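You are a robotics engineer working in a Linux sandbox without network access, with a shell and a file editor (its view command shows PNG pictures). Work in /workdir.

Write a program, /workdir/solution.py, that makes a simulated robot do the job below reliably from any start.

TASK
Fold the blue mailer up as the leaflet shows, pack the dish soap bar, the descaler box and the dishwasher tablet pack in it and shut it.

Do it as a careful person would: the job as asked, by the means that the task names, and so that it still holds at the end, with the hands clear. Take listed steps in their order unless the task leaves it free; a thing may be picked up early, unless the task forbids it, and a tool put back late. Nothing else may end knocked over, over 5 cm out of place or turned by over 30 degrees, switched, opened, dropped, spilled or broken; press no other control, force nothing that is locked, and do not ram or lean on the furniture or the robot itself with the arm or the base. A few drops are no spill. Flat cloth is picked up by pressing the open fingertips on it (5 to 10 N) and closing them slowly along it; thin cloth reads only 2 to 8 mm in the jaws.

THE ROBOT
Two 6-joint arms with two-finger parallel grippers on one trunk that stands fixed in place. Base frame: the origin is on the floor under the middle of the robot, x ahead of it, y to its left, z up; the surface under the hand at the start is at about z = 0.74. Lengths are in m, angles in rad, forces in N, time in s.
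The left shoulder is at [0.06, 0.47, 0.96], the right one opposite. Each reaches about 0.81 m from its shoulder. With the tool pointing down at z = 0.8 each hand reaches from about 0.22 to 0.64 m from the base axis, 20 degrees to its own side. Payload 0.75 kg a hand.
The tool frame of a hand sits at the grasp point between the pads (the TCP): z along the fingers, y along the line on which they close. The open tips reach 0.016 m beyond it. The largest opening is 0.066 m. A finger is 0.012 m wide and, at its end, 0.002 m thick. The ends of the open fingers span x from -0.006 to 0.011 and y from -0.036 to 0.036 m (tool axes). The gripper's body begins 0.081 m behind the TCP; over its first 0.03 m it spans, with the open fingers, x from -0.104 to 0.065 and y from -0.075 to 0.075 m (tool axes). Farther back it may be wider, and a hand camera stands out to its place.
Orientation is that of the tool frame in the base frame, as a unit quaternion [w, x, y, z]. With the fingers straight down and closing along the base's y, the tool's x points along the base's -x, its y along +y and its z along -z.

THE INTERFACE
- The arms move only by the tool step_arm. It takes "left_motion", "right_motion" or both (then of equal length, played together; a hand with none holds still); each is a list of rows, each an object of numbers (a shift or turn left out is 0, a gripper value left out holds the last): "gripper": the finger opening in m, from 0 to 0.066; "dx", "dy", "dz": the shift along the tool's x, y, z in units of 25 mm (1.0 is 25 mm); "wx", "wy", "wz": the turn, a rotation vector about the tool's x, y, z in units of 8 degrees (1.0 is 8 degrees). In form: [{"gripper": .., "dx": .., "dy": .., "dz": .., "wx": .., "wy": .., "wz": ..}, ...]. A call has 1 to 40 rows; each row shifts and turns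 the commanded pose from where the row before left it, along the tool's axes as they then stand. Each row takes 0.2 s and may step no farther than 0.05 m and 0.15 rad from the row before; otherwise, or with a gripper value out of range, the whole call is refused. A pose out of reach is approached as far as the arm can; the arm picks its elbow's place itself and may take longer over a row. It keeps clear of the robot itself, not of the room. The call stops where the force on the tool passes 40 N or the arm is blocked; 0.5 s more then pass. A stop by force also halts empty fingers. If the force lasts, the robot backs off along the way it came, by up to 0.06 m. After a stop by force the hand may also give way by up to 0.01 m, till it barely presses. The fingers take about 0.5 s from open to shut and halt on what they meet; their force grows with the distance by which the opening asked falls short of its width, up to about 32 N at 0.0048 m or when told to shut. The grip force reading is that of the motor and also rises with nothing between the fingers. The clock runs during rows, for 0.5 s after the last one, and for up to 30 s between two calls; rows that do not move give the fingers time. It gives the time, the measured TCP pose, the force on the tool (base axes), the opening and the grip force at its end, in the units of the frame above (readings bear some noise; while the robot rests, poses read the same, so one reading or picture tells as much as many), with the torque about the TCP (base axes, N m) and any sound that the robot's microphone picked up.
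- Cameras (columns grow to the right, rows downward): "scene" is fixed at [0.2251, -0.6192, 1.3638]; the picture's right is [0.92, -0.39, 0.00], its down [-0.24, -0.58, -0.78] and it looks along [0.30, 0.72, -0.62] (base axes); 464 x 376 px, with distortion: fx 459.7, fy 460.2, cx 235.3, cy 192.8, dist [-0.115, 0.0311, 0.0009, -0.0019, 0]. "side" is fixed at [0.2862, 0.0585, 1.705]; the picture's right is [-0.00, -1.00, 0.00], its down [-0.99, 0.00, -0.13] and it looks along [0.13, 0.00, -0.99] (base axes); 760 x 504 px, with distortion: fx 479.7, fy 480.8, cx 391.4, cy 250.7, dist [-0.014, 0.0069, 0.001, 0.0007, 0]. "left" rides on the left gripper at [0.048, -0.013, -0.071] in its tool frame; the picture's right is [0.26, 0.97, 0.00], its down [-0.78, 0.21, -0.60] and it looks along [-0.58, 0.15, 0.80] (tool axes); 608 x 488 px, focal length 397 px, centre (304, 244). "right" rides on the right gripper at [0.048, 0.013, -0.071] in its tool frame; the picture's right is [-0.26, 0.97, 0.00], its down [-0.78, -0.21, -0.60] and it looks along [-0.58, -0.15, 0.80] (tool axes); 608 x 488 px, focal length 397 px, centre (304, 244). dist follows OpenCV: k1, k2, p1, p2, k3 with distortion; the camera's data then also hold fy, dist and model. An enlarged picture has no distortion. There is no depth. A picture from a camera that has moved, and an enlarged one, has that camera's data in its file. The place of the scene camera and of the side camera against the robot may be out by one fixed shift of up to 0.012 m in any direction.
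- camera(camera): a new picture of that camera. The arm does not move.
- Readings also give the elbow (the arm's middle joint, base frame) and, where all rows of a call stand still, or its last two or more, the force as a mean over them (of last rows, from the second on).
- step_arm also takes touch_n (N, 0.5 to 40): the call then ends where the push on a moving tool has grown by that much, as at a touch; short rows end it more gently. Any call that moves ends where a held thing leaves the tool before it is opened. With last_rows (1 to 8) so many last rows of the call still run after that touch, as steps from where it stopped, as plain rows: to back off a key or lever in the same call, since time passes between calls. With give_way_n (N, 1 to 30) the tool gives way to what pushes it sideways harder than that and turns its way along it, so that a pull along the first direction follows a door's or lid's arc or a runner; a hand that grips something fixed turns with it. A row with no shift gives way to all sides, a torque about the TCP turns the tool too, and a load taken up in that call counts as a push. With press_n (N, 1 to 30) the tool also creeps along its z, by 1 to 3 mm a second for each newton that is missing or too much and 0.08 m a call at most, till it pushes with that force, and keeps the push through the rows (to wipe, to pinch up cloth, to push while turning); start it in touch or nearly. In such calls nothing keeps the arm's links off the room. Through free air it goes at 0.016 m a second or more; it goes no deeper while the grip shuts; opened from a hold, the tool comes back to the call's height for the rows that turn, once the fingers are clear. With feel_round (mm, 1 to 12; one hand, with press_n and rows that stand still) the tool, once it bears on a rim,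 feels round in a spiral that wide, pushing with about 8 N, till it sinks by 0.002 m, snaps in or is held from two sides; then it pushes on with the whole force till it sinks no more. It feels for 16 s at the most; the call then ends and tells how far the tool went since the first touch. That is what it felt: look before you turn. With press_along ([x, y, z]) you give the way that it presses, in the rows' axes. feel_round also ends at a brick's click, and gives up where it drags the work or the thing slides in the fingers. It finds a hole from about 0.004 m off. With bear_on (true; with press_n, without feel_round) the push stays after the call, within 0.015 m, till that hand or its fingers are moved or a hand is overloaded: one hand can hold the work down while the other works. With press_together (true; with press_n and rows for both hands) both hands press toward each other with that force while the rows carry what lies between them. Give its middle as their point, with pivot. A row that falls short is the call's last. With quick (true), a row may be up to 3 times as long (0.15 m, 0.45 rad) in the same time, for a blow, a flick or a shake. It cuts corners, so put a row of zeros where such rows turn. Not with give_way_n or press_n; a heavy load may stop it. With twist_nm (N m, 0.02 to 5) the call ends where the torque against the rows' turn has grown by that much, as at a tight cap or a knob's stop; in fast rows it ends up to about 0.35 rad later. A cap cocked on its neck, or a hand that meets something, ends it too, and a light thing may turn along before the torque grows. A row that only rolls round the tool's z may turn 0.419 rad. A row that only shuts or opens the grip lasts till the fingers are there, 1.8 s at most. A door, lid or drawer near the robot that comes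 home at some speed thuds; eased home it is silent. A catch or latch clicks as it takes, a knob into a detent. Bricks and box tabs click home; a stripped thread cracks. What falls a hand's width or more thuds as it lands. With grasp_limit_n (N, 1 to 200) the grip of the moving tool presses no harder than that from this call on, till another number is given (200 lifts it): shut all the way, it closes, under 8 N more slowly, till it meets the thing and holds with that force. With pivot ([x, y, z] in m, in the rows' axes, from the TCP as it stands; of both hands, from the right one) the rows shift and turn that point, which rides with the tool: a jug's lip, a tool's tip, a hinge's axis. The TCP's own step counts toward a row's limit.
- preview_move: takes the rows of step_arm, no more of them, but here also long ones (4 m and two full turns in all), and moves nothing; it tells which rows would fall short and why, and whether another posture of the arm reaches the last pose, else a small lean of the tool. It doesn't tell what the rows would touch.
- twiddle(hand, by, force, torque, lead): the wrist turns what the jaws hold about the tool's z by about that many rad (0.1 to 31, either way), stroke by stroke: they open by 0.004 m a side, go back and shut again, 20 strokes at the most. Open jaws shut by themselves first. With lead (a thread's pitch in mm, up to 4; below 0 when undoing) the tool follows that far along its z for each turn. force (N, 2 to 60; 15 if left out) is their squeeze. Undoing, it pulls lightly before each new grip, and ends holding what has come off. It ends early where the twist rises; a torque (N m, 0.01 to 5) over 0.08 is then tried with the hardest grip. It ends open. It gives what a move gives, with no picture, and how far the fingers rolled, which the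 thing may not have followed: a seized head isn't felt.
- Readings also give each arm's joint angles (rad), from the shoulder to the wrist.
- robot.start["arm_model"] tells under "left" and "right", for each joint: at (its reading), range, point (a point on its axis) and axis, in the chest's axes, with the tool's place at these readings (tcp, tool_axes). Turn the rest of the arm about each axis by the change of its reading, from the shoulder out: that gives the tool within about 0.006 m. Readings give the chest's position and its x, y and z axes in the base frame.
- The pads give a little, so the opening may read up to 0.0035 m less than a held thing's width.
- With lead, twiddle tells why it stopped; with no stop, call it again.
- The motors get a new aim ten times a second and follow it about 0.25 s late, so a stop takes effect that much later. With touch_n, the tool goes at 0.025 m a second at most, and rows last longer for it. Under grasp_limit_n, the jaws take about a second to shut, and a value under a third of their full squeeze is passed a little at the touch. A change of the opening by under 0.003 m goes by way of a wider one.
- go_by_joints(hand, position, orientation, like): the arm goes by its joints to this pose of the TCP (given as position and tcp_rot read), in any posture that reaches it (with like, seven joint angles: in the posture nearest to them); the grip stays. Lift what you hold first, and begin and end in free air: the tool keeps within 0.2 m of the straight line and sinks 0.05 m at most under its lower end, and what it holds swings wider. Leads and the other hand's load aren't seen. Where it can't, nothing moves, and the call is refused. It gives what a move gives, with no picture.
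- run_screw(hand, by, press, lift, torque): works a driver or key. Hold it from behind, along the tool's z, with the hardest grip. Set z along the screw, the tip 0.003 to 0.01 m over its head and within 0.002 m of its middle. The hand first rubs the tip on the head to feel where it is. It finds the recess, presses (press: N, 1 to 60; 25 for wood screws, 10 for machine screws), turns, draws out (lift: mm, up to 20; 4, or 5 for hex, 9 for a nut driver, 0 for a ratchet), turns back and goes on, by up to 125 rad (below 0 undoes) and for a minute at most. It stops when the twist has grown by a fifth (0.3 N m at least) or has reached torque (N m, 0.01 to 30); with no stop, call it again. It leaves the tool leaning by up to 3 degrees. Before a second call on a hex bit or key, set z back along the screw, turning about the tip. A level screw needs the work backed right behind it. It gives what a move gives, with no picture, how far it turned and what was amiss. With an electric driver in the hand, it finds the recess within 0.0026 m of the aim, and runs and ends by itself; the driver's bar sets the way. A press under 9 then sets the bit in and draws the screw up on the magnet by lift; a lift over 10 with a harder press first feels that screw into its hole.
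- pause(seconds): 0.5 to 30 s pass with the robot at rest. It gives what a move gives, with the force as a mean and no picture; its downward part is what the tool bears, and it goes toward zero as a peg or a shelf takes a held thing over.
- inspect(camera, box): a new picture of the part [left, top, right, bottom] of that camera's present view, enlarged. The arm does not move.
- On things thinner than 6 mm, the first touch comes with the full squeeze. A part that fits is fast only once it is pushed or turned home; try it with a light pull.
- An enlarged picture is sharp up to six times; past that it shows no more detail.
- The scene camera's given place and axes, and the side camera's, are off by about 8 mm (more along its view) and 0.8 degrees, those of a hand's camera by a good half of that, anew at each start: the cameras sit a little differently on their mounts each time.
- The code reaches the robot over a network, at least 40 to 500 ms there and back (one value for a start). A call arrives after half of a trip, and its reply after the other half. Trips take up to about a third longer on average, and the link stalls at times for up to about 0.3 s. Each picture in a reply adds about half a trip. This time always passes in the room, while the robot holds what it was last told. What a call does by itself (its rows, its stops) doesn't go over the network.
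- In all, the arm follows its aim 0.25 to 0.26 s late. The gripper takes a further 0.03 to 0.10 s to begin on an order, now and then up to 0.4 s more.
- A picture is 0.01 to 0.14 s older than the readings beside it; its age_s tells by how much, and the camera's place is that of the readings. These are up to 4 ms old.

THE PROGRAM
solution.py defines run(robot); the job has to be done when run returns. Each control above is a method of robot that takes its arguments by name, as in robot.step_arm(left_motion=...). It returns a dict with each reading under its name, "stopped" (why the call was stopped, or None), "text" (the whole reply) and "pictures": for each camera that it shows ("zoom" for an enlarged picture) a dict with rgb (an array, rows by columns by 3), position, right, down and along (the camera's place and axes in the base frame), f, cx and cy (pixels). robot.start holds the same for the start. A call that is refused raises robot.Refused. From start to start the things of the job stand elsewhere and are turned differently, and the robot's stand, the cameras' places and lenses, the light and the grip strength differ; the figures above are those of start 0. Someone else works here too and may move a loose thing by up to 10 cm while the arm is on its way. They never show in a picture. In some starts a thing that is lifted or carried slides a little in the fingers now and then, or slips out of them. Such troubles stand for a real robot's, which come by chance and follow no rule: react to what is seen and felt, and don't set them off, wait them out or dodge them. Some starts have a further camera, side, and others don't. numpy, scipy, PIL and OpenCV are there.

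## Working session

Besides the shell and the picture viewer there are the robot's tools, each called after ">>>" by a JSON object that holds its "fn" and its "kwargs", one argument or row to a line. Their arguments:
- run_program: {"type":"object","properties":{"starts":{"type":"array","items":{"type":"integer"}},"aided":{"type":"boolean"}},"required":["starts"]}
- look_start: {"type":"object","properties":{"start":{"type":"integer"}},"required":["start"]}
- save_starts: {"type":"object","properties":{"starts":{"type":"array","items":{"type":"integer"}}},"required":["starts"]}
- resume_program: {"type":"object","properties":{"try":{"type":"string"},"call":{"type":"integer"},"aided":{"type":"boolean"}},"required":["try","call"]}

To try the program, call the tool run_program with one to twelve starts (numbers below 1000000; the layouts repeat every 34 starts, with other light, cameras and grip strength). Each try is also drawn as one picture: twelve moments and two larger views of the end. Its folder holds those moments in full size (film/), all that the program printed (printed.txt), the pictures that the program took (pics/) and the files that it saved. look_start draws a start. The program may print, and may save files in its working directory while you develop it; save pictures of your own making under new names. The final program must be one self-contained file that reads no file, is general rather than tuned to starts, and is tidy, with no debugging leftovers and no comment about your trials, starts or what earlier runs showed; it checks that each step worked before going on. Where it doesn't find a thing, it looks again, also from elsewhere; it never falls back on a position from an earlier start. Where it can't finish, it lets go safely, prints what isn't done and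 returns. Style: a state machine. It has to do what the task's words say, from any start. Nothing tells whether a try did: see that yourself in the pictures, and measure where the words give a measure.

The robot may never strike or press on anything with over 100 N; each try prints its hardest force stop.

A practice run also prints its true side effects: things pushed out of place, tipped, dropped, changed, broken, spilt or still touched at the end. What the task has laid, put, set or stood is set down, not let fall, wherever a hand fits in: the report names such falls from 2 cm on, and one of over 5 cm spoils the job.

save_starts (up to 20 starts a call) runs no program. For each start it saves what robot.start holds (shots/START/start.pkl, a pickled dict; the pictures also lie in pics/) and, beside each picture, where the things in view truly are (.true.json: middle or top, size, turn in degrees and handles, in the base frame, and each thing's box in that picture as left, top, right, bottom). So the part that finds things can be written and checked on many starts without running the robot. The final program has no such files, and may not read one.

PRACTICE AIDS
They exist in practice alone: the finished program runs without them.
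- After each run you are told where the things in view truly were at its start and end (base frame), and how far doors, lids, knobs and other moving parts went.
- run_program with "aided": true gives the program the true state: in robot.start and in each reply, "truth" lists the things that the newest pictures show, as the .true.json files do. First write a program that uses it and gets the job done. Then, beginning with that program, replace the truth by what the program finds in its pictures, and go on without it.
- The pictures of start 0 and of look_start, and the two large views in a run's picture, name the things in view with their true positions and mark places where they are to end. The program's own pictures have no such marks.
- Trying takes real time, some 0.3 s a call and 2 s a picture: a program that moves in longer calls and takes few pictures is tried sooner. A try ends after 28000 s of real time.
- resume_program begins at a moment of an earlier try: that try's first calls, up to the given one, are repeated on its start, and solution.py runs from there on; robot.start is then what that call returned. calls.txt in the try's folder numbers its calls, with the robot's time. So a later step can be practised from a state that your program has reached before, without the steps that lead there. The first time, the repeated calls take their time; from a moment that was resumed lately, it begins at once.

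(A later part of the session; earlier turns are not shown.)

>>> {"fn": "run_program", "kwargs": {
  "starts": [245,214,215,216,217,218,219,220,221,222]
}}

```text
start 245: the program ran to its end; ended at 969 s after 650 calls; force stops 0; side effects: none; picture: runs/078_start245/film.png
truly, at the start (base frame, m): blue mailer middle [0.298, -0.124, 0.741], turned -91.0 degrees; dish soap bar middle [0.611, 0.066, 0.749], turned -21.0 degrees; blue mailer inside top [0.302, -0.124, 0.743], turned -91.0 degrees; descaler box middle [0.472, 0.102, 0.748], turned 74.0 degrees; dishwasher tablet pack middle [0.47, -0.347, 0.748], turned 80.0 degrees; blue mailer left wall top middle [0.301, 0.026, 0.741], turned to -0.0 degrees (shut 90.0, open 0.0); blue mailer left inner wall middle [0.302, 0.06, 0.741], turned to -0.0 degrees (shut 90.0, open 0.0); blue mailer left outer wall middle [0.301, -0.009, 0.741], turned to -0.0 degrees (shut 90.0, open 0.0); blue mailer left back ear middle [0.376, -0.026, 0.741], turned to 0.0 degrees (shut 90.0, open 0.0); blue mailer right lid wing middle [0.447, -0.222, 0.741], turned to 0.0 degrees (shut 90.0, open 0.0); blue mailer right back ear middle [0.371, -0.225, 0.741], turned to 0.0 degrees (shut 90.0, open 0.0); blue mailer left lid wing middle [0.452, -0.033, 0.741], turned to 0.0 degrees (shut 90.0, open 0.0); blue mailer left front ear middle [0.225, -0.023, 0.741], turned to -0.0 degrees (shut 90.0, open 0.0); vent tube middle [0.372, 0.275, 0.8], turned -90.0 degrees; blue mailer right inner wall middle [0.294, -0.308, 0.741], turned to -0.0 degrees (shut 90.0, open 0.0); blue mailer right wall top middle [0.295, -0.274, 0.741], turned to -0.0 degrees (shut 90.0, open 0.0)
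truly, at the end (base frame, m): blue mailer middle [0.387, -0.142, 0.741], turned -81.0 degrees; dish soap bar middle [0.599, 0.152, 0.749], turned 0.0 degrees; blue mailer inside top [0.391, -0.141, 0.743], turned -81.0 degrees; descaler box middle [0.285, 0.209, 0.748], turned 91.0 degrees; dishwasher tablet pack middle [0.453, -0.418, 0.748], turned -32.0 degrees; vent tube middle [0.372, 0.275, 0.8], turned -90.0 degrees; blue mailer right inner wall middle [0.409, -0.284, 0.818], turned to 1.3 degrees (shut 90.0, open 0.0); vent tube middle [0.442, 0.275, 0.8], turned -90.0 degrees; blue mailer right lid wing middle [0.455, -0.227, 0.847], turned to 0.2 degrees (shut 90.0, open 0.0); blue mailer tuck flap middle [0.446, -0.132, 0.919], turned to 0.0 degrees (shut 90.0, open 0.0); blue mailer right wall top middle [0.407, -0.272, 0.787], turned to 26.8 degrees (shut 90.0, open 0.0); vent tube middle [0.512, 0.275, 0.8], turned -90.0 degrees; blue mailer right front ear middle [0.371, -0.228, 0.773], turned to 81.6 degrees (shut 90.0, open 0.0); bottle teat middle [0.352, 0.365, 0.758], turned -90.0 degrees; blue mailer right outer wall middle [0.403, -0.247, 0.762], turned to 41.4 degrees (shut 90.0, open 0.0); blue mailer lid middle [0.441, -0.133, 0.848], turned to 1.0 degrees (shut 90.0, open 0.0)
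truly, parts that move: blue mailer left wall top turns from 90 (shut) to 0 (open) degrees: -0 at the start, -0.8 to 1.9 on the way, 1 at the end; blue mailer left inner wall turns from 90 (shut) to 0 (open) degrees: -0 at the start, -0 to 1.2 on the way, 1.1 at the end; blue mailer left outer wall turns from 90 (shut) to 0 (open) degrees: -0 at the start, -0.2 to 4.3 on the way, 0.6 at the end; blue mailer left back ear turns from 90 (shut) to 0 (open) degrees: 0 at the start, -43.3 to 0.1 on the way, -21 at the end; blue mailer right lid wing turns from 90 (shut) to 0 (open) degrees: 0 at the start, 0 to 0.3 on the way, 0.2 at the end; blue mailer right back ear turns from 90 (shut) to 0 (open) degrees: 0 at the start, -43.4 to 141 on the way, 79.7 at the end; blue mailer left lid wing turns from 90 (shut) to 0 (open) degrees: 0 at the start, -3.3 to 0.1 on the way, -1.1 at the end; blue mailer left front ear turns from 90 (shut) to 0 (open) degrees: -0 at the start, -44.8 to -0 on the way, -20.3 at the end
lay the blank straight: the descaler box has been moved
lock the right wall: the right arm cannot reach [ 382. -206.   70.]
lock the right wall: the right arm cannot reach [ 382. -209.   80.]
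lock the right wall: the right arm cannot reach [ 382. -209.   80.]
lock the right wall: the right arm cannot reach [ 382. -211.   80.]
Not done: lock the right wall, fold the left ears in, raise the left wall, lock the left wall, set the box down, pack the descaler box, pack the tablet pack, pack the soap bar, fold the left wing, fold the right wing, fold the tuck flap, shut the lid

start 214: the program ran to its end; ended at 1239 s after 805 calls; force stops 0; side effects: none; picture: runs/078_start214/film.png
truly, at the start (base frame, m): blue mailer middle [0.258, 0.016, 0.741], turned -100.0 degrees; dish soap bar middle [0.347, 0.318, 0.749], turned -43.0 degrees; blue mailer inside top [0.262, 0.016, 0.743], turned -100.0 degrees; descaler box middle [0.487, 0.207, 0.748], turned -115.0 degrees; dishwasher tablet pack middle [0.5, -0.214, 0.748], turned -12.0 degrees; blue mailer right back ear middle [0.315, -0.095, 0.741], turned to 0.0 degrees (shut 90.0, open 0.0); blue mailer right lid wing middle [0.391, -0.104, 0.741], turned to 0.0 degrees (shut 90.0, open 0.0); blue mailer right outer wall middle [0.238, -0.097, 0.741], turned to -0.0 degrees (shut 90.0, open 0.0); blue mailer right wall top middle [0.232, -0.131, 0.741], turned to -0.0 degrees (shut 90.0, open 0.0); blue mailer back wall middle [0.334, 0.003, 0.741], turned to -0.0 degrees (shut 90.0, open 0.0); blue mailer right inner wall middle [0.226, -0.165, 0.741], turned to -0.0 degrees (shut 90.0, open 0.0); blue mailer lid middle [0.408, -0.011, 0.741], turned to -0.0 degrees (shut 90.0, open 0.0); blue mailer tuck flap middle [0.479, -0.023, 0.741], turned to -0.0 degrees (shut 90.0, open 0.0); blue mailer left inner wall middle [0.291, 0.197, 0.741], turned to -0.0 degrees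 (shut 90.0, open 0.0); blue mailer left wall top middle [0.285, 0.164, 0.741], turned to -0.0 degrees (shut 90.0, open 0.0); blue mailer right front ear middle [0.167, -0.069, 0.741], turned to -0.0 degrees (shut 90.0, open 0.0)
truly, at the end (base frame, m): blue mailer middle [0.37, -0.02, 0.741], turned -89.0 degrees; dish soap bar middle [0.37, -0.02, 0.769], turned -179.0 degrees; blue mailer inside top [0.374, -0.02, 0.743], turned -89.0 degrees; descaler box middle [0.376, 0.017, 0.751], turned 178.0 degrees; dishwasher tablet pack middle [0.375, -0.04, 0.751], turned -1.0 degrees; vent tube middle [0.392, 0.425, 0.8], turned -90.0 degrees; vent tube middle [0.322, 0.425, 0.8], turned -90.0 degrees; vent tube middle [0.462, 0.425, 0.8], turned -90.0 degrees; blue mailer right wall top middle [0.371, -0.1, 0.805], turned to 82.4 degrees (shut 90.0, open 0.0); bottle teat middle [0.387, 0.515, 0.758], turned -90.0 degrees; blue mailer right outer wall middle [0.371, -0.104, 0.773], turned to 89.6 degrees (shut 90.0, open 0.0); bottle teat middle [0.302, 0.515, 0.758], turned -90.0 degrees; blue mailer right front ear middle [0.342, -0.101, 0.773], turned to 89.3 degrees (shut 90.0, open 0.0); blue mailer right inner wall middle [0.371, -0.096, 0.775], turned to 96.9 degrees (shut 90.0, open 0.0); blue mailer right back ear middle [0.397, -0.1, 0.771], turned to 89.4 degrees (shut 90.0, open 0.0); bottle teat middle [0.472, 0.515, 0.758], turned -90.0 degrees
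truly, parts that move: blue mailer right back ear turns from 90 (shut) to 0 (open) degrees: 0 at the start, -47.5 to 140.6 on the way, 89.4 at the end; blue mailer right lid wing turns from 90 (shut) to 0 (open) degrees: 0 at the start, -0.1 to 172 on the way, 98.8 at the end; blue mailer right outer wall turns from 90 (shut) to 0 (open) degrees: -0 at the start, -0.1 to 90.4 on the way, 89.6 at the end; blue mailer right wall top turns from 90 (shut) to 0 (open) degrees: -0 at the start, -0 to 99.1 on the way, 82.4 at the end; blue mailer back wall turns from 90 (shut) to 0 (open) degrees: -0 at the start, -0 to 154.7 on the way, 91.2 at the end; blue mailer right inner wall turns from 90 (shut) to 0 (open) degrees: -0 at the start, -0 to 111 on the way, 96.9 at the end; blue mailer lid turns from 90 (shut) to 0 (open) degrees: -0 at the start, -0.8 to 91.8 on the way, 91.6 at the end; blue mailer tuck flap turns from 90 (shut) to 0 (open) degrees: -0 at the start, -0.9 to 115.5 on the way, 87.8 at the end

start 215: the program ran to its end; ended at 1561 s after 885 calls; force stops 0; side effects: none; picture: runs/078_start215/film.png
truly, at the start (base frame, m): blue mailer middle [0.354, -0.131, 0.741], turned -105.0 degrees; dish soap bar middle [0.408, 0.202, 0.749], turned -9.0 degrees; blue mailer inside top [0.358, -0.132, 0.743], turned -105.0 degrees; descaler box middle [0.59, 0.037, 0.748], turned 111.0 degrees; dishwasher tablet pack middle [0.507, -0.372, 0.748], turned 18.0 degrees; blue mailer right outer wall middle [0.324, -0.242, 0.741], turned to -0.0 degrees (shut 90.0, open 0.0); blue mailer right back ear middle [0.401, -0.246, 0.741], turned to 0.0 degrees (shut 90.0, open 0.0); blue mailer right wall top middle [0.315, -0.275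, 0.741], turned to -0.0 degrees (shut 90.0, open 0.0); blue mailer back wall middle [0.429, -0.15, 0.741], turned to -0.0 degrees (shut 90.0, open 0.0); blue mailer right inner wall middle [0.307, -0.308, 0.741], turned to -0.0 degrees (shut 90.0, open 0.0); blue mailer right front ear middle [0.255, -0.207, 0.741], turned to -0.0 degrees (shut 90.0, open 0.0); blue mailer right lid wing middle [0.476, -0.261, 0.741], turned to 0.0 degrees (shut 90.0, open 0.0); blue mailer front wall middle [0.28, -0.111, 0.741], turned to 0.0 degrees (shut 90.0, open 0.0); blue mailer lid middle [0.501, -0.17, 0.741], turned to -0.0 degrees (shut 90.0, open 0.0); blue mailer left front ear middle [0.307, -0.015, 0.741], turned to -0.0 degrees (shut 90.0, open 0.0); blue mailer left wall top middle [0.393, 0.014, 0.741], turned to -0.0 degrees (shut 90.0, open 0.0)
truly, at the end (base frame, m): blue mailer middle [0.346, -0.03, 0.741], turned -90.0 degrees; dish soap bar middle [0.349, -0.032, 0.769], turned -2.0 degrees; blue mailer inside top [0.35, -0.03, 0.743], turned -90.0 degrees; descaler box middle [0.352, 0.004, 0.751], turned 176.0 degrees; dishwasher tablet pack middle [0.349, -0.053, 0.751], turned -180.0 degrees; vent tube middle [0.422, 0.325, 0.8], turned -90.0 degrees; vent tube middle [0.492, 0.325, 0.8], turned -90.0 degrees; vent tube middle [0.562, 0.325, 0.8], turned -90.0 degrees; bottle teat middle [0.402, 0.415, 0.758], turned -90.0 degrees; bottle teat middle [0.487, 0.415, 0.758], turned -90.0 degrees; blue mailer right wall top middle [0.346, -0.111, 0.805], turned to 83.0 degrees (shut 90.0, open 0.0); blue mailer right outer wall middle [0.346, -0.114, 0.773], turned to 89.6 degrees (shut 90.0, open 0.0); pink teat cover middle [0.362, 0.54, 0.759], turned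 -90.0 degrees; blue mailer right inner wall middle [0.346, -0.107, 0.775], turned to 96.3 degrees (shut 90.0, open 0.0); blue mailer right lid wing middle [0.348, -0.099, 0.78], turned to 99.5 degrees (shut 90.0, open 0.0); blue mailer right front ear middle [0.318, -0.11, 0.773], turned to 89.3 degrees (shut 90.0, open 0.0)
truly, parts that move: blue mailer right outer wall turns from 90 (shut) to 0 (open) degrees: -0 at the start, -0.1 to 90.4 on the way, 89.6 at the end; blue mailer right back ear turns from 90 (shut) to 0 (open) degrees: 0 at the start, -45.2 to 143.6 on the way, 89.4 at the end; blue mailer right wall top turns from 90 (shut) to 0 (open) degrees: -0 at the start, -0 to 99.4 on the way, 83 at the end; blue mailer back wall turns from 90 (shut) to 0 (open) degrees: -0 at the start, -0 to 154 on the way, 91.2 at the end; blue mailer right inner wall turns from 90 (shut) to 0 (open) degrees: -0 at the start, -0 to 110.4 on the way, 96.3 at the end; blue mailer right front ear turns from 90 (shut) to 0 (open) degrees: -0 at the start, -46.2 to 140.2 on the way, 89.3 at the end; blue mailer right lid wing turns from 90 (shut) to 0 (open) degrees: 0 at the start, 0 to 172 on the way, 99.5 at the end; blue mailer front wall turns from 90 (shut) to 0 (open) degrees: 0 at the start, 0 to 154.1 on the way, 86.4 at the end
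pack the tablet pack: the dishwasher tablet pack has been moved

start 216: the program ran to its end; ended at 1212 s after 793 calls; force stops 0; side effects: none; picture: runs/078_start216/film.png
truly, at the start (base frame, m): blue mailer middle [0.27, -0.037, 0.741], turned -90.0 degrees; dish soap bar middle [0.407, 0.174, 0.749], turned 123.0 degrees; blue mailer inside top [0.274, -0.037, 0.743], turned -90.0 degrees; descaler box middle [0.278, 0.285, 0.748], turned 27.0 degrees; dishwasher tablet pack middle [0.544, -0.233, 0.748], turned -39.0 degrees; vent tube middle [0.372, 0.325, 0.8], turned -90.0 degrees; vent tube middle [0.442, 0.325, 0.8], turned -90.0 degrees; vent tube middle [0.512, 0.325, 0.8], turned -90.0 degrees; blue mailer left inner wall middle [0.272, 0.147, 0.741], turned to -0.0 degrees (shut 90.0, open 0.0); blue mailer left wall top middle [0.272, 0.113, 0.741], turned to -0.0 degrees (shut 90.0, open 0.0); blue mailer left back ear middle [0.347, 0.062, 0.741], turned to 0.0 degrees (shut 90.0, open 0.0); blue mailer left lid wing middle [0.423, 0.057, 0.741], turned to 0.0 degrees (shut 90.0, open 0.0); blue mailer left outer wall middle [0.271, 0.078, 0.741], turned to -0.0 degrees (shut 90.0, open 0.0); blue mailer right back ear middle [0.345, -0.137, 0.741], turned to 0.0 degrees (shut 90.0, open 0.0); blue mailer right outer wall middle [0.269, -0.152, 0.741], turned to -0.0 degrees (shut 90.0, open 0.0); blue mailer right wall top middle [0.269, -0.187, 0.741], turned to -0.0 degrees (shut 90.0, open 0.0)
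truly, at the end (base frame, m): blue mailer middle [0.377, -0.051, 0.741], turned -92.0 degrees; dish soap bar middle [0.378, -0.05, 0.769], turned -2.0 degrees; blue mailer inside top [0.381, -0.051, 0.743], turned -92.0 degrees; descaler box middle [0.381, -0.017, 0.751], turned -3.0 degrees; dishwasher tablet pack middle [0.38, -0.074, 0.751], turned -2.0 degrees; vent tube middle [0.372, 0.325, 0.8], turned -90.0 degrees; vent tube middle [0.442, 0.325, 0.8], turned -90.0 degrees; vent tube middle [0.512, 0.325, 0.8], turned -90.0 degrees; bottle teat middle [0.352, 0.415, 0.758], turned -90.0 degrees; bottle teat middle [0.437, 0.415, 0.758], turned -90.0 degrees; blue mailer right wall top middle [0.374, -0.131, 0.805], turned to 82.8 degrees (shut 90.0, open 0.0); bottle teat middle [0.522, 0.415, 0.758], turned -90.0 degrees; blue mailer right outer wall middle [0.374, -0.135, 0.773], turned to 89.6 degrees (shut 90.0, open 0.0); blue mailer right inner wall middle [0.374, -0.128, 0.775], turned to 96.5 degrees (shut 90.0, open 0.0); blue mailer right front ear middle [0.343, -0.13, 0.774], turned to 89.3 degrees (shut 90.0, open 0.0); blue mailer right back ear middle [0.399, -0.132, 0.771], turned to 89.4 degrees (shut 90.0, open 0.0)
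truly, parts that move: blue mailer left inner wall turns from 90 (shut) to 0 (open) degrees: -0 at the start, -0 to 110.6 on the way, 98 at the end; blue mailer left wall top turns from 90 (shut) to 0 (open) degrees: -0 at the start, -0 to 96.9 on the way, 81.3 at the end; blue mailer left back ear turns from 90 (shut) to 0 (open) degrees: 0 at the start, -41.4 to 146.4 on the way, 89.4 at the end; blue mailer left lid wing turns from 90 (shut) to 0 (open) degrees: 0 at the start, 0 to 172 on the way, 98.9 at the end; blue mailer left outer wall turns from 90 (shut) to 0 (open) degrees: -0 at the start, -0.2 to 90.3 on the way, 89.6 at the end; blue mailer right back ear turns from 90 (shut) to 0 (open) degrees: 0 at the start, -41.5 to 141.7 on the way, 89.4 at the end; blue mailer right outer wall turns from 90 (shut) to 0 (open) degrees: -0 at the start, -0.1 to 90.4 on the way, 89.6 at the end; blue mailer right wall top turns from 90 (shut) to 0 (open) degrees: -0 at the start, -0 to 96.4 on the way, 82.8 at the end

start 217: the program ran to its end; ended at 1428 s after 809 calls; force stops 0; side effects: none; picture: runs/078_start217/film.png
truly, at the start (base frame, m): blue mailer middle [0.274, -0.019, 0.741], turned -96.0 degrees; dish soap bar middle [0.51, 0.133, 0.749], turned 13.0 degrees; blue mailer inside top [0.278, -0.019, 0.743], turned -96.0 degrees; descaler box middle [0.486, 0.217, 0.748], turned 145.0 degrees; dishwasher tablet pack middle [0.544, -0.261, 0.748], turned 54.0 degrees; blue mailer right back ear middle [0.339, -0.125, 0.741], turned to 0.0 degrees (shut 90.0, open 0.0); blue mailer right wall top middle [0.259, -0.168, 0.741], turned to -0.0 degrees (shut 90.0, open 0.0); blue mailer right outer wall middle [0.262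, -0.133, 0.741], turned to -0.0 degrees (shut 90.0, open 0.0); blue mailer right inner wall middle [0.256, -0.202, 0.741], turned to -0.0 degrees (shut 90.0, open 0.0); blue mailer left inner wall middle [0.292, 0.164, 0.741], turned to -0.0 degrees (shut 90.0, open 0.0); blue mailer left wall top middle [0.289, 0.13, 0.741], turned to -0.0 degrees (shut 90.0, open 0.0); blue mailer left outer wall middle [0.285, 0.096, 0.741], turned to -0.0 degrees (shut 90.0, open 0.0); vent tube middle [0.372, 0.375, 0.8], turned -90.0 degrees; blue mailer right lid wing middle [0.415, -0.128, 0.741], turned to 0.0 degrees (shut 90.0, open 0.0); blue mailer left back ear middle [0.359, 0.073, 0.741], turned to 0.0 degrees (shut 90.0, open 0.0); blue mailer right front ear middle [0.189, -0.11, 0.741], turned to -0.0 degrees (shut 90.0, open 0.0)
truly, at the end (base frame, m): blue mailer middle [0.369, -0.048, 0.741], turned -88.0 degrees; dish soap bar middle [0.37, -0.045, 0.769], turned 1.0 degrees; blue mailer inside top [0.373, -0.048, 0.743], turned -88.0 degrees; descaler box middle [0.373, -0.014, 0.751], turned -1.0 degrees; dishwasher tablet pack middle [0.37, -0.072, 0.751], turned 1.0 degrees; vent tube middle [0.372, 0.375, 0.8], turned -90.0 degrees; vent tube middle [0.442, 0.375, 0.8], turned -90.0 degrees; vent tube middle [0.512, 0.375, 0.8], turned -90.0 degrees; blue mailer right wall top middle [0.371, -0.128, 0.805], turned to 83.7 degrees (shut 90.0, open 0.0); bottle teat middle [0.352, 0.465, 0.758], turned -90.0 degrees; bottle teat middle [0.437, 0.465, 0.758], turned -90.0 degrees; blue mailer right outer wall middle [0.371, -0.131, 0.773], turned to 89.6 degrees (shut 90.0, open 0.0); blue mailer right inner wall middle [0.371, -0.124, 0.775], turned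 to 95.6 degrees (shut 90.0, open 0.0); blue mailer right front ear middle [0.344, -0.129, 0.772], turned to 89.4 degrees (shut 90.0, open 0.0); blue mailer right lid wing middle [0.373, -0.116, 0.78], turned to 99.4 degrees (shut 90.0, open 0.0); blue mailer right back ear middle [0.396, -0.127, 0.771], turned to 89.4 degrees (shut 90.0, open 0.0)
truly, parts that move: blue mailer right back ear turns from 90 (shut) to 0 (open) degrees: 0 at the start, -45.8 to 143.1 on the way, 89.4 at the end; blue mailer right wall top turns from 90 (shut) to 0 (open) degrees: -0 at the start, -0 to 99.4 on the way, 83.7 at the end; blue mailer right outer wall turns from 90 (shut) to 0 (open) degrees: -0 at the start, -0.1 to 90.4 on the way, 89.6 at the end; blue mailer right inner wall turns from 90 (shut) to 0 (open) degrees: -0 at the start, -0.1 to 109.3 on the way, 95.6 at the end; blue mailer left inner wall turns from 90 (shut) to 0 (open) degrees: -0 at the start, -0 to 110.6 on the way, 97.8 at the end; blue mailer left wall top turns from 90 (shut) to 0 (open) degrees: -0 at the start, -0 to 99.1 on the way, 81.5 at the end; blue mailer left outer wall turns from 90 (shut) to 0 (open) degrees: -0 at the start, -0.2 to 90.4 on the way, 89.6 at the end; blue mailer right lid wing turns from 90 (shut) to 0 (open) degrees: 0 at the start, 0 to 172 on the way, 99.4 at the end

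start 218: the program ran to its end; ended at 1248 s after 737 calls; force stops 0; side effects: none; picture: runs/078_start218/film.png
truly, at the start (base frame, m): blue mailer middle [0.394, -0.069, 0.741], turned -100.0 degrees; dish soap bar middle [0.365, 0.248, 0.749], turned -129.0 degrees; blue mailer inside top [0.398, -0.07, 0.743], turned -100.0 degrees; descaler box middle [0.454, 0.27, 0.748], turned 73.0 degrees; dishwasher tablet pack middle [0.479, -0.317, 0.748], turned 47.0 degrees; blue mailer right wall top middle [0.368, -0.217, 0.741], turned to -0.0 degrees (shut 90.0, open 0.0); blue mailer right outer wall middle [0.374, -0.183, 0.741], turned to -0.0 degrees (shut 90.0, open 0.0); blue mailer right inner wall middle [0.362, -0.25, 0.741], turned to -0.0 degrees (shut 90.0, open 0.0); blue mailer left inner wall middle [0.425, 0.112, 0.741], turned to -0.0 degrees (shut 90.0, open 0.0); blue mailer right back ear middle [0.451, -0.18, 0.741], turned to 0.0 degrees (shut 90.0, open 0.0); blue mailer left wall top middle [0.419, 0.078, 0.741], turned to -0.0 degrees (shut 90.0, open 0.0); blue mailer left outer wall middle [0.413, 0.044, 0.741], turned to -0.0 degrees (shut 90.0, open 0.0); blue mailer right front ear middle [0.302, -0.154, 0.741], turned to -0.0 degrees (shut 90.0, open 0.0); blue mailer left front ear middle [0.336, 0.042, 0.741], turned to -0.0 degrees (shut 90.0, open 0.0); blue mailer right lid wing middle [0.527, -0.189, 0.741], turned to 0.0 degrees (shut 90.0, open 0.0); blue mailer back wall middle [0.47, -0.082, 0.741], turned to -0.0 degrees (shut 90.0, open 0.0)
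truly, at the end (base frame, m): blue mailer middle [0.372, -0.03, 0.741], turned -90.0 degrees; dish soap bar middle [0.375, -0.028, 0.769], turned -180.0 degrees; blue mailer inside top [0.376, -0.03, 0.743], turned -90.0 degrees; descaler box middle [0.379, 0.001, 0.751], turned -1.0 degrees; dishwasher tablet pack middle [0.377, -0.056, 0.751], turned -1.0 degrees; vent tube middle [0.472, 0.375, 0.8], turned -90.0 degrees; vent tube middle [0.542, 0.375, 0.8], turned -90.0 degrees; blue mailer right wall top middle [0.372, -0.11, 0.805], turned to 82.2 degrees (shut 90.0, open 0.0); bottle teat middle [0.452, 0.465, 0.758], turned -90.0 degrees; vent tube middle [0.612, 0.375, 0.8], turned -90.0 degrees; blue mailer right outer wall middle [0.372, -0.113, 0.773], turned to 89.6 degrees (shut 90.0, open 0.0); blue mailer right front ear middle [0.344, -0.11, 0.773], turned to 89.3 degrees (shut 90.0, open 0.0); blue mailer right inner wall middle [0.372, -0.106, 0.775], turned to 97.1 degrees (shut 90.0, open 0.0); blue mailer right back ear middle [0.397, -0.11, 0.771], turned to 89.4 degrees (shut 90.0, open 0.0); blue mailer right lid wing middle [0.374, -0.098, 0.78], turned to 99.2 degrees (shut 90.0, open 0.0); bottle teat middle [0.537, 0.465, 0.758], turned -90.0 degrees
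truly, parts that move: blue mailer right wall top turns from 90 (shut) to 0 (open) degrees: -0 at the start, -0 to 99.3 on the way, 82.2 at the end; blue mailer right outer wall turns from 90 (shut) to 0 (open) degrees: -0 at the start, -0.1 to 90.4 on the way, 89.6 at the end; blue mailer right inner wall turns from 90 (shut) to 0 (open) degrees: -0 at the start, -0 to 112 on the way, 97.1 at the end; blue mailer left inner wall turns from 90 (shut) to 0 (open) degrees: -0 at the start, -0 to 112.1 on the way, 97.9 at the end; blue mailer right back ear turns from 90 (shut) to 0 (open) degrees: 0 at the start, -43.5 to 142.1 on the way, 89.4 at the end; blue mailer left wall top turns from 90 (shut) to 0 (open) degrees: -0 at the start, -0 to 99.3 on the way, 81.3 at the end; blue mailer left outer wall turns from 90 (shut) to 0 (open) degrees: -0 at the start, -0.2 to 90.4 on the way, 89.6 at the end; blue mailer right front ear turns from 90 (shut) to 0 (open) degrees: -0 at the start, -44.7 to 139.4 on the way, 89.3 at the end

start 219: the program ran to its end; ended at 1054 s after 548 calls; force stops 0; side effects: none; picture: runs/078_start219/film.png
truly, at the start (base frame, m): blue mailer middle [0.347, -0.048, 0.741], turned -129.0 degrees; dish soap bar middle [0.535, 0.175, 0.749], turned 43.0 degrees; blue mailer inside top [0.35, -0.05, 0.743], turned -129.0 degrees; descaler box middle [0.36, 0.237, 0.748], turned 81.0 degrees; dishwasher tablet pack middle [0.373, -0.308, 0.748], turned -9.0 degrees; blue mailer right back ear middle [0.343, -0.173, 0.741], turned to 0.0 degrees (shut 90.0, open 0.0); blue mailer right lid wing middle [0.405, -0.217, 0.741], turned to 0.0 degrees (shut 90.0, open 0.0); blue mailer back wall middle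 [0.407, -0.096, 0.741], turned to -0.0 degrees (shut 90.0, open 0.0); blue mailer lid middle [0.465, -0.144, 0.741], turned to -0.0 degrees (shut 90.0, open 0.0); blue mailer left front ear middle [0.35, 0.077, 0.741], turned to -0.0 degrees (shut 90.0, open 0.0); blue mailer right outer wall middle [0.274, -0.137, 0.741], turned to -0.0 degrees (shut 90.0, open 0.0); blue mailer right wall top middle [0.252, -0.165, 0.741], turned to -0.0 degrees (shut 90.0, open 0.0); blue mailer left outer wall middle [0.419, 0.042, 0.741], turned to -0.0 degrees (shut 90.0, open 0.0); blue mailer left wall top middle [0.441, 0.069, 0.741], turned to -0.0 degrees (shut 90.0, open 0.0); blue mailer tuck flap middle [0.521, -0.189, 0.741], turned to -0.0 degrees (shut 90.0, open 0.0); blue mailer right inner wall middle [0.231, -0.191, 0.741], turned to -0.0 degrees (shut 90.0, open 0.0)
truly, at the end (base frame, m): blue mailer middle [0.371, -0.039, 0.741], turned -89.0 degrees; dish soap bar middle [0.615, 0.177, 0.749], turned -1.0 degrees; blue mailer inside top [0.375, -0.039, 0.743], turned -89.0 degrees; descaler box middle [0.327, 0.268, 0.748], turned 30.0 degrees; dishwasher tablet pack middle [0.373, -0.308, 0.748], turned -9.0 degrees; vent tube middle [0.372, 0.375, 0.8], turned -90.0 degrees; vent tube middle [0.442, 0.375, 0.8], turned -90.0 degrees; vent tube middle [0.512, 0.375, 0.8], turned -90.0 degrees; blue mailer right lid wing middle [0.423, -0.133, 0.848], turned to 0.0 degrees (shut 90.0, open 0.0); bottle teat middle [0.352, 0.465, 0.758], turned -90.0 degrees; blue mailer right wall top middle [0.373, -0.119, 0.805], turned to 81.1 degrees (shut 90.0, open 0.0); bottle teat middle [0.437, 0.465, 0.758], turned -90.0 degrees; blue mailer tuck flap middle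 [0.423, -0.038, 0.92], turned to -0.0 degrees (shut 90.0, open 0.0); blue mailer right outer wall middle [0.373, -0.123, 0.773], turned to 89.6 degrees (shut 90.0, open 0.0); blue mailer left lid wing middle [0.419, 0.057, 0.848], turned to -0.8 degrees (shut 90.0, open 0.0); blue mailer right inner wall middle [0.373, -0.115, 0.775], turned to 98.1 degrees (shut 90.0, open 0.0)
truly, parts that move: blue mailer right back ear turns from 90 (shut) to 0 (open) degrees: 0 at the start, -47.4 to 141.8 on the way, 89.4 at the end; blue mailer right lid wing turns from 90 (shut) to 0 (open) degrees: 0 at the start, 0 to 0 on the way, 0 at the end; blue mailer back wall turns from 90 (shut) to 0 (open) degrees: -0 at the start, -0 to 154.6 on the way, 87.7 at the end; blue mailer lid turns from 90 (shut) to 0 (open) degrees: -0 at the start, -0.1 to 6.9 on the way, 0.4 at the end; blue mailer left front ear turns from 90 (shut) to 0 (open) degrees: -0 at the start, -48.4 to 142.1 on the way, 81.5 at the end; blue mailer right outer wall turns from 90 (shut) to 0 (open) degrees: -0 at the start, -0.1 to 90.4 on the way, 89.6 at the end; blue mailer right wall top turns from 90 (shut) to 0 (open) degrees: -0 at the start, -0 to 99.4 on the way, 81.1 at the end; blue mailer left outer wall turns from 90 (shut) to 0 (open) degrees: -0 at the start, -0.2 to 3.7 on the way, 0.2 at the end
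Not done: raise the left wall, lock the left wall, set the box down, pack the descaler box, pack the tablet pack, pack the soap bar, fold the left wing, fold the right wing, fold the tuck flap, shut the lid

start 220: the program ran to its end; ended at 1130 s after 735 calls; force stops 0; side effects: none; picture: runs/078_start220/film.png
truly, at the start (base frame, m): blue mailer middle [0.308, 0.038, 0.741], turned -86.0 degrees; dish soap bar middle [0.298, 0.343, 0.749], turned -11.0 degrees; blue mailer inside top [0.312, 0.039, 0.743], turned -86.0 degrees; descaler box middle [0.442, 0.328, 0.748], turned 25.0 degrees; dishwasher tablet pack middle [0.504, -0.159, 0.748], turned -23.0 degrees; blue mailer right outer wall middle [0.317, -0.076, 0.741], turned to -0.0 degrees (shut 90.0, open 0.0); blue mailer right back ear middle [0.391, -0.055, 0.741], turned to 0.0 degrees (shut 90.0, open 0.0); blue mailer right wall top middle [0.319, -0.111, 0.741], turned to -0.0 degrees (shut 90.0, open 0.0); blue mailer right inner wall middle [0.322, -0.145, 0.741], turned to -0.0 degrees (shut 90.0, open 0.0); blue mailer right front ear middle [0.24, -0.067, 0.741], turned to -0.0 degrees (shut 90.0, open 0.0); vent tube middle [0.322, 0.475, 0.8], turned -90.0 degrees; blue mailer back wall middle [0.385, 0.044, 0.741], turned to -0.0 degrees (shut 90.0, open 0.0); blue mailer right lid wing middle [0.466, -0.045, 0.741], turned to 0.0 degrees (shut 90.0, open 0.0); vent tube middle [0.392, 0.475, 0.8], turned -90.0 degrees; blue mailer front wall middle [0.232, 0.032, 0.741], turned to 0.0 degrees (shut 90.0, open 0.0); blue mailer lid middle [0.46, 0.05, 0.741], turned to -0.0 degrees (shut 90.0, open 0.0)
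truly, at the end (base frame, m): blue mailer middle [0.366, -0.025, 0.741], turned -90.0 degrees; dish soap bar middle [0.368, -0.023, 0.769], turned -179.0 degrees; blue mailer inside top [0.37, -0.025, 0.743], turned -90.0 degrees; descaler box middle [0.369, 0.008, 0.751], turned -2.0 degrees; dishwasher tablet pack middle [0.37, -0.048, 0.751], turned 0.0 degrees; vent tube middle [0.392, 0.475, 0.8], turned -90.0 degrees; vent tube middle [0.322, 0.475, 0.8], turned -90.0 degrees; vent tube middle [0.462, 0.475, 0.8], turned -90.0 degrees; blue mailer right wall top middle [0.366, -0.105, 0.805], turned to 81.3 degrees (shut 90.0, open 0.0); blue mailer right outer wall middle [0.366, -0.109, 0.773], turned to 89.6 degrees (shut 90.0, open 0.0); blue mailer right inner wall middle [0.366, -0.101, 0.775], turned to 98.0 degrees (shut 90.0, open 0.0); blue mailer right front ear middle [0.337, -0.105, 0.773], turned to 89.3 degrees (shut 90.0, open 0.0); blue mailer right back ear middle [0.392, -0.105, 0.771], turned to 89.4 degrees (shut 90.0, open 0.0); blue mailer right lid wing middle [0.369, -0.094, 0.78], turned to 98.9 degrees (shut 90.0, open 0.0); blue mailer left wall top middle [0.365, 0.055, 0.805], turned to 81.7 degrees (shut 90.0, open 0.0); bottle teat middle [0.387, 0.565, 0.758], turned -90.0 degrees
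truly, parts that move: blue mailer right outer wall turns from 90 (shut) to 0 (open) degrees: -0 at the start, -0.1 to 90.4 on the way, 89.6 at the end; blue mailer right back ear turns from 90 (shut) to 0 (open) degrees: 0 at the start, -42.3 to 141.3 on the way, 89.4 at the end; blue mailer right wall top turns from 90 (shut) to 0 (open) degrees: -0 at the start, -0 to 97.6 on the way, 81.3 at the end; blue mailer right inner wall turns from 90 (shut) to 0 (open) degrees: -0 at the start, -0 to 110.5 on the way, 98 at the end; blue mailer right front ear turns from 90 (shut) to 0 (open) degrees: -0 at the start, -43.1 to 140.1 on the way, 89.3 at the end; blue mailer back wall turns from 90 (shut) to 0 (open) degrees: -0 at the start, -0 to 153.2 on the way, 91.2 at the end; blue mailer right lid wing turns from 90 (shut) to 0 (open) degrees: 0 at the start, 0 to 172 on the way, 98.9 at the end; blue mailer front wall turns from 90 (shut) to 0 (open) degrees: 0 at the start, 0 to 153.3 on the way, 83.9 at the end

start 221: the program ran to its end; ended at 1269 s after 836 calls; force stops 0; side effects: none; picture: runs/078_start221/film.png
truly, at the start (base frame, m): blue mailer middle [0.331, -0.111, 0.741], turned -74.0 degrees; dish soap bar middle [0.34, 0.214, 0.749], turned 84.0 degrees; blue mailer inside top [0.335, -0.11, 0.743], turned -74.0 degrees; descaler box middle [0.463, 0.128, 0.748], turned 144.0 degrees; dishwasher tablet pack middle [0.637, -0.272, 0.748], turned 134.0 degrees; blue mailer right outer wall middle [0.364, -0.221, 0.741], turned to -0.0 degrees (shut 90.0, open 0.0); blue mailer right wall top middle [0.374, -0.255, 0.741], turned to -0.0 degrees (shut 90.0, open 0.0); blue mailer right back ear middle [0.432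, -0.185, 0.741], turned to 0.0 degrees (shut 90.0, open 0.0); blue mailer right front ear middle [0.287, -0.228, 0.741], turned to -0.0 degrees (shut 90.0, open 0.0); blue mailer right inner wall middle [0.383, -0.287, 0.741], turned to -0.0 degrees (shut 90.0, open 0.0); vent tube middle [0.422, 0.325, 0.8], turned -90.0 degrees; blue mailer back wall middle [0.405, -0.089, 0.741], turned to -0.0 degrees (shut 90.0, open 0.0); blue mailer front wall middle [0.258, -0.133, 0.741], turned to -0.0 degrees (shut 90.0, open 0.0); blue mailer left inner wall middle [0.279, 0.065, 0.741], turned to -0.0 degrees (shut 90.0, open 0.0); blue mailer right lid wing middle [0.503, -0.159, 0.741], turned to 0.0 degrees (shut 90.0, open 0.0); blue mailer left wall top middle [0.289, 0.033, 0.741], turned to -0.0 degrees (shut 90.0, open 0.0)
truly, at the end (base frame, m): blue mailer middle [0.374, -0.046, 0.741], turned -91.0 degrees; dish soap bar middle [0.377, -0.047, 0.769], turned -2.0 degrees; blue mailer inside top [0.378, -0.046, 0.743], turned -91.0 degrees; descaler box middle [0.377, -0.012, 0.751], turned 176.0 degrees; dishwasher tablet pack middle [0.379, -0.071, 0.751], turned 179.0 degrees; vent tube middle [0.422, 0.325, 0.8], turned -90.0 degrees; vent tube middle [0.492, 0.325, 0.8], turned -90.0 degrees; vent tube middle [0.562, 0.325, 0.8], turned -90.0 degrees; bottle teat middle [0.402, 0.415, 0.758], turned -90.0 degrees; blue mailer right wall top middle [0.372, -0.126, 0.805], turned to 81.8 degrees (shut 90.0, open 0.0); bottle teat middle [0.487, 0.415, 0.758], turned -90.0 degrees; blue mailer right outer wall middle [0.372, -0.129, 0.773], turned to 89.6 degrees (shut 90.0, open 0.0); blue mailer right inner wall middle [0.372, -0.122, 0.775], turned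 to 97.4 degrees (shut 90.0, open 0.0); blue mailer right front ear middle [0.344, -0.125, 0.773], turned to 89.3 degrees (shut 90.0, open 0.0); blue mailer right back ear middle [0.397, -0.127, 0.771], turned to 89.4 degrees (shut 90.0, open 0.0); blue mailer right lid wing middle [0.374, -0.115, 0.78], turned to 98.8 degrees (shut 90.0, open 0.0)
truly, parts that move: blue mailer right outer wall turns from 90 (shut) to 0 (open) degrees: -0 at the start, -0.1 to 90.4 on the way, 89.6 at the end; blue mailer right wall top turns from 90 (shut) to 0 (open) degrees: -0 at the start, -0 to 95.4 on the way, 81.8 at the end; blue mailer right back ear turns from 90 (shut) to 0 (open) degrees: 0 at the start, -43 to 136 on the way, 89.4 at the end; blue mailer right front ear turns from 90 (shut) to 0 (open) degrees: -0 at the start, -49.9 to 137.3 on the way, 89.3 at the end; blue mailer right inner wall turns from 90 (shut) to 0 (open) degrees: -0 at the start, -0 to 110.2 on the way, 97.4 at the end; blue mailer back wall turns from 90 (shut) to 0 (open) degrees: -0 at the start, -0 to 153.4 on the way, 91.2 at the end; blue mailer front wall turns from 90 (shut) to 0 (open) degrees: -0 at the start, -0 to 155.4 on the way, 85.4 at the end; blue mailer left inner wall turns from 90 (shut) to 0 (open) degrees: -0 at the start, -0 to 111.6 on the way, 98.4 at the end

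start 222: the program ran to its end; ended at 1156 s after 747 calls; force stops 0; side effects: none; picture: runs/078_start222/film.png
truly, at the start (base frame, m): blue mailer middle [0.32, -0.056, 0.741], turned -70.0 degrees; dish soap bar middle [0.514, 0.158, 0.749], turned -79.0 degrees; blue mailer inside top [0.324, -0.054, 0.743], turned -70.0 degrees; descaler box middle [0.418, 0.23, 0.748], turned 90.0 degrees; dishwasher tablet pack middle [0.329, -0.335, 0.748], turned 174.0 degrees; blue mailer left back ear middle [0.356, 0.064, 0.741], turned to 0.0 degrees (shut 90.0, open 0.0); blue mailer left wall top middle [0.268, 0.085, 0.741], turned to -0.0 degrees (shut 90.0, open 0.0); blue mailer left inner wall middle [0.257, 0.117, 0.741], turned to -0.0 degrees (shut 90.0, open 0.0); blue mailer left outer wall middle [0.28, 0.052, 0.741], turned to -0.0 degrees (shut 90.0, open 0.0); blue mailer left lid wing middle [0.43, 0.085, 0.741], turned to 0.0 degrees (shut 90.0, open 0.0); blue mailer right front ear middle [0.283, -0.175, 0.741], turned to -0.0 degrees (shut 90.0, open 0.0); blue mailer right outer wall middle [0.359, -0.164, 0.741], turned to -0.0 degrees (shut 90.0, open 0.0); blue mailer right wall top middle [0.371, -0.196, 0.741], turned to -0.0 degrees (shut 90.0, open 0.0); blue mailer left front ear middle [0.215, 0.012, 0.741], turned to -0.0 degrees (shut 90.0, open 0.0); blue mailer back wall middle [0.392, -0.029, 0.741], turned to -0.0 degrees (shut 90.0, open 0.0); blue mailer right inner wall middle [0.383, -0.228, 0.741], turned to -0.0 degrees (shut 90.0, open 0.0)
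truly, at the end (base frame, m): blue mailer middle [0.364, -0.04, 0.741], turned -87.0 degrees; dish soap bar middle [0.364, -0.039, 0.769], turned 3.0 degrees; blue mailer inside top [0.368, -0.04, 0.743], turned -87.0 degrees; descaler box middle [0.367, -0.009, 0.751], turned 1.0 degrees; dishwasher tablet pack middle [0.368, -0.067, 0.751], turned 5.0 degrees; vent tube middle [0.372, 0.375, 0.8], turned -90.0 degrees; vent tube middle [0.442, 0.375, 0.8], turned -90.0 degrees; vent tube middle [0.512, 0.375, 0.8], turned -90.0 degrees; bottle teat middle [0.352, 0.465, 0.758], turned -90.0 degrees; blue mailer right wall top middle [0.368, -0.12, 0.805], turned to 80.8 degrees (shut 90.0, open 0.0); bottle teat middle [0.437, 0.465, 0.758], turned -90.0 degrees; blue mailer right outer wall middle [0.368, -0.123, 0.773], turned to 89.6 degrees (shut 90.0, open 0.0); blue mailer right front ear middle [0.34, -0.121, 0.773], turned to 89.3 degrees (shut 90.0, open 0.0); blue mailer right inner wall middle [0.368, -0.116, 0.775], turned to 98.5 degrees (shut 90.0, open 0.0); blue mailer right lid wing middle [0.37, -0.108, 0.78], turned to 98.9 degrees (shut 90.0, open 0.0); blue mailer right back ear middle [0.393, -0.118, 0.771], turned to 89.4 degrees (shut 90.0, open 0.0)
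truly, parts that move: blue mailer left back ear turns from 90 (shut) to 0 (open) degrees: 0 at the start, -40.3 to 143 on the way, 89.4 at the end; blue mailer left wall top turns from 90 (shut) to 0 (open) degrees: -0 at the start, -0 to 96.2 on the way, 81.7 at the end; blue mailer left inner wall turns from 90 (shut) to 0 (open) degrees: -0 at the start, -0.1 to 108.9 on the way, 97.6 at the end; blue mailer left outer wall turns from 90 (shut) to 0 (open) degrees: -0 at the start, -0.2 to 90.3 on the way, 89.6 at the end; blue mailer left lid wing turns from 90 (shut) to 0 (open) degrees: 0 at the start, -3.5 to 172 on the way, 98.7 at the end; blue mailer right front ear turns from 90 (shut) to 0 (open) degrees: -0 at the start, -45.3 to 140 on the way, 89.3 at the end; blue mailer right outer wall turns from 90 (shut) to 0 (open) degrees: -0 at the start, -0.1 to 90.4 on the way, 89.6 at the end; blue mailer right wall top turns from 90 (shut) to 0 (open) degrees: -0 at the start, -0 to 96 on the way, 80.8 at the end
```

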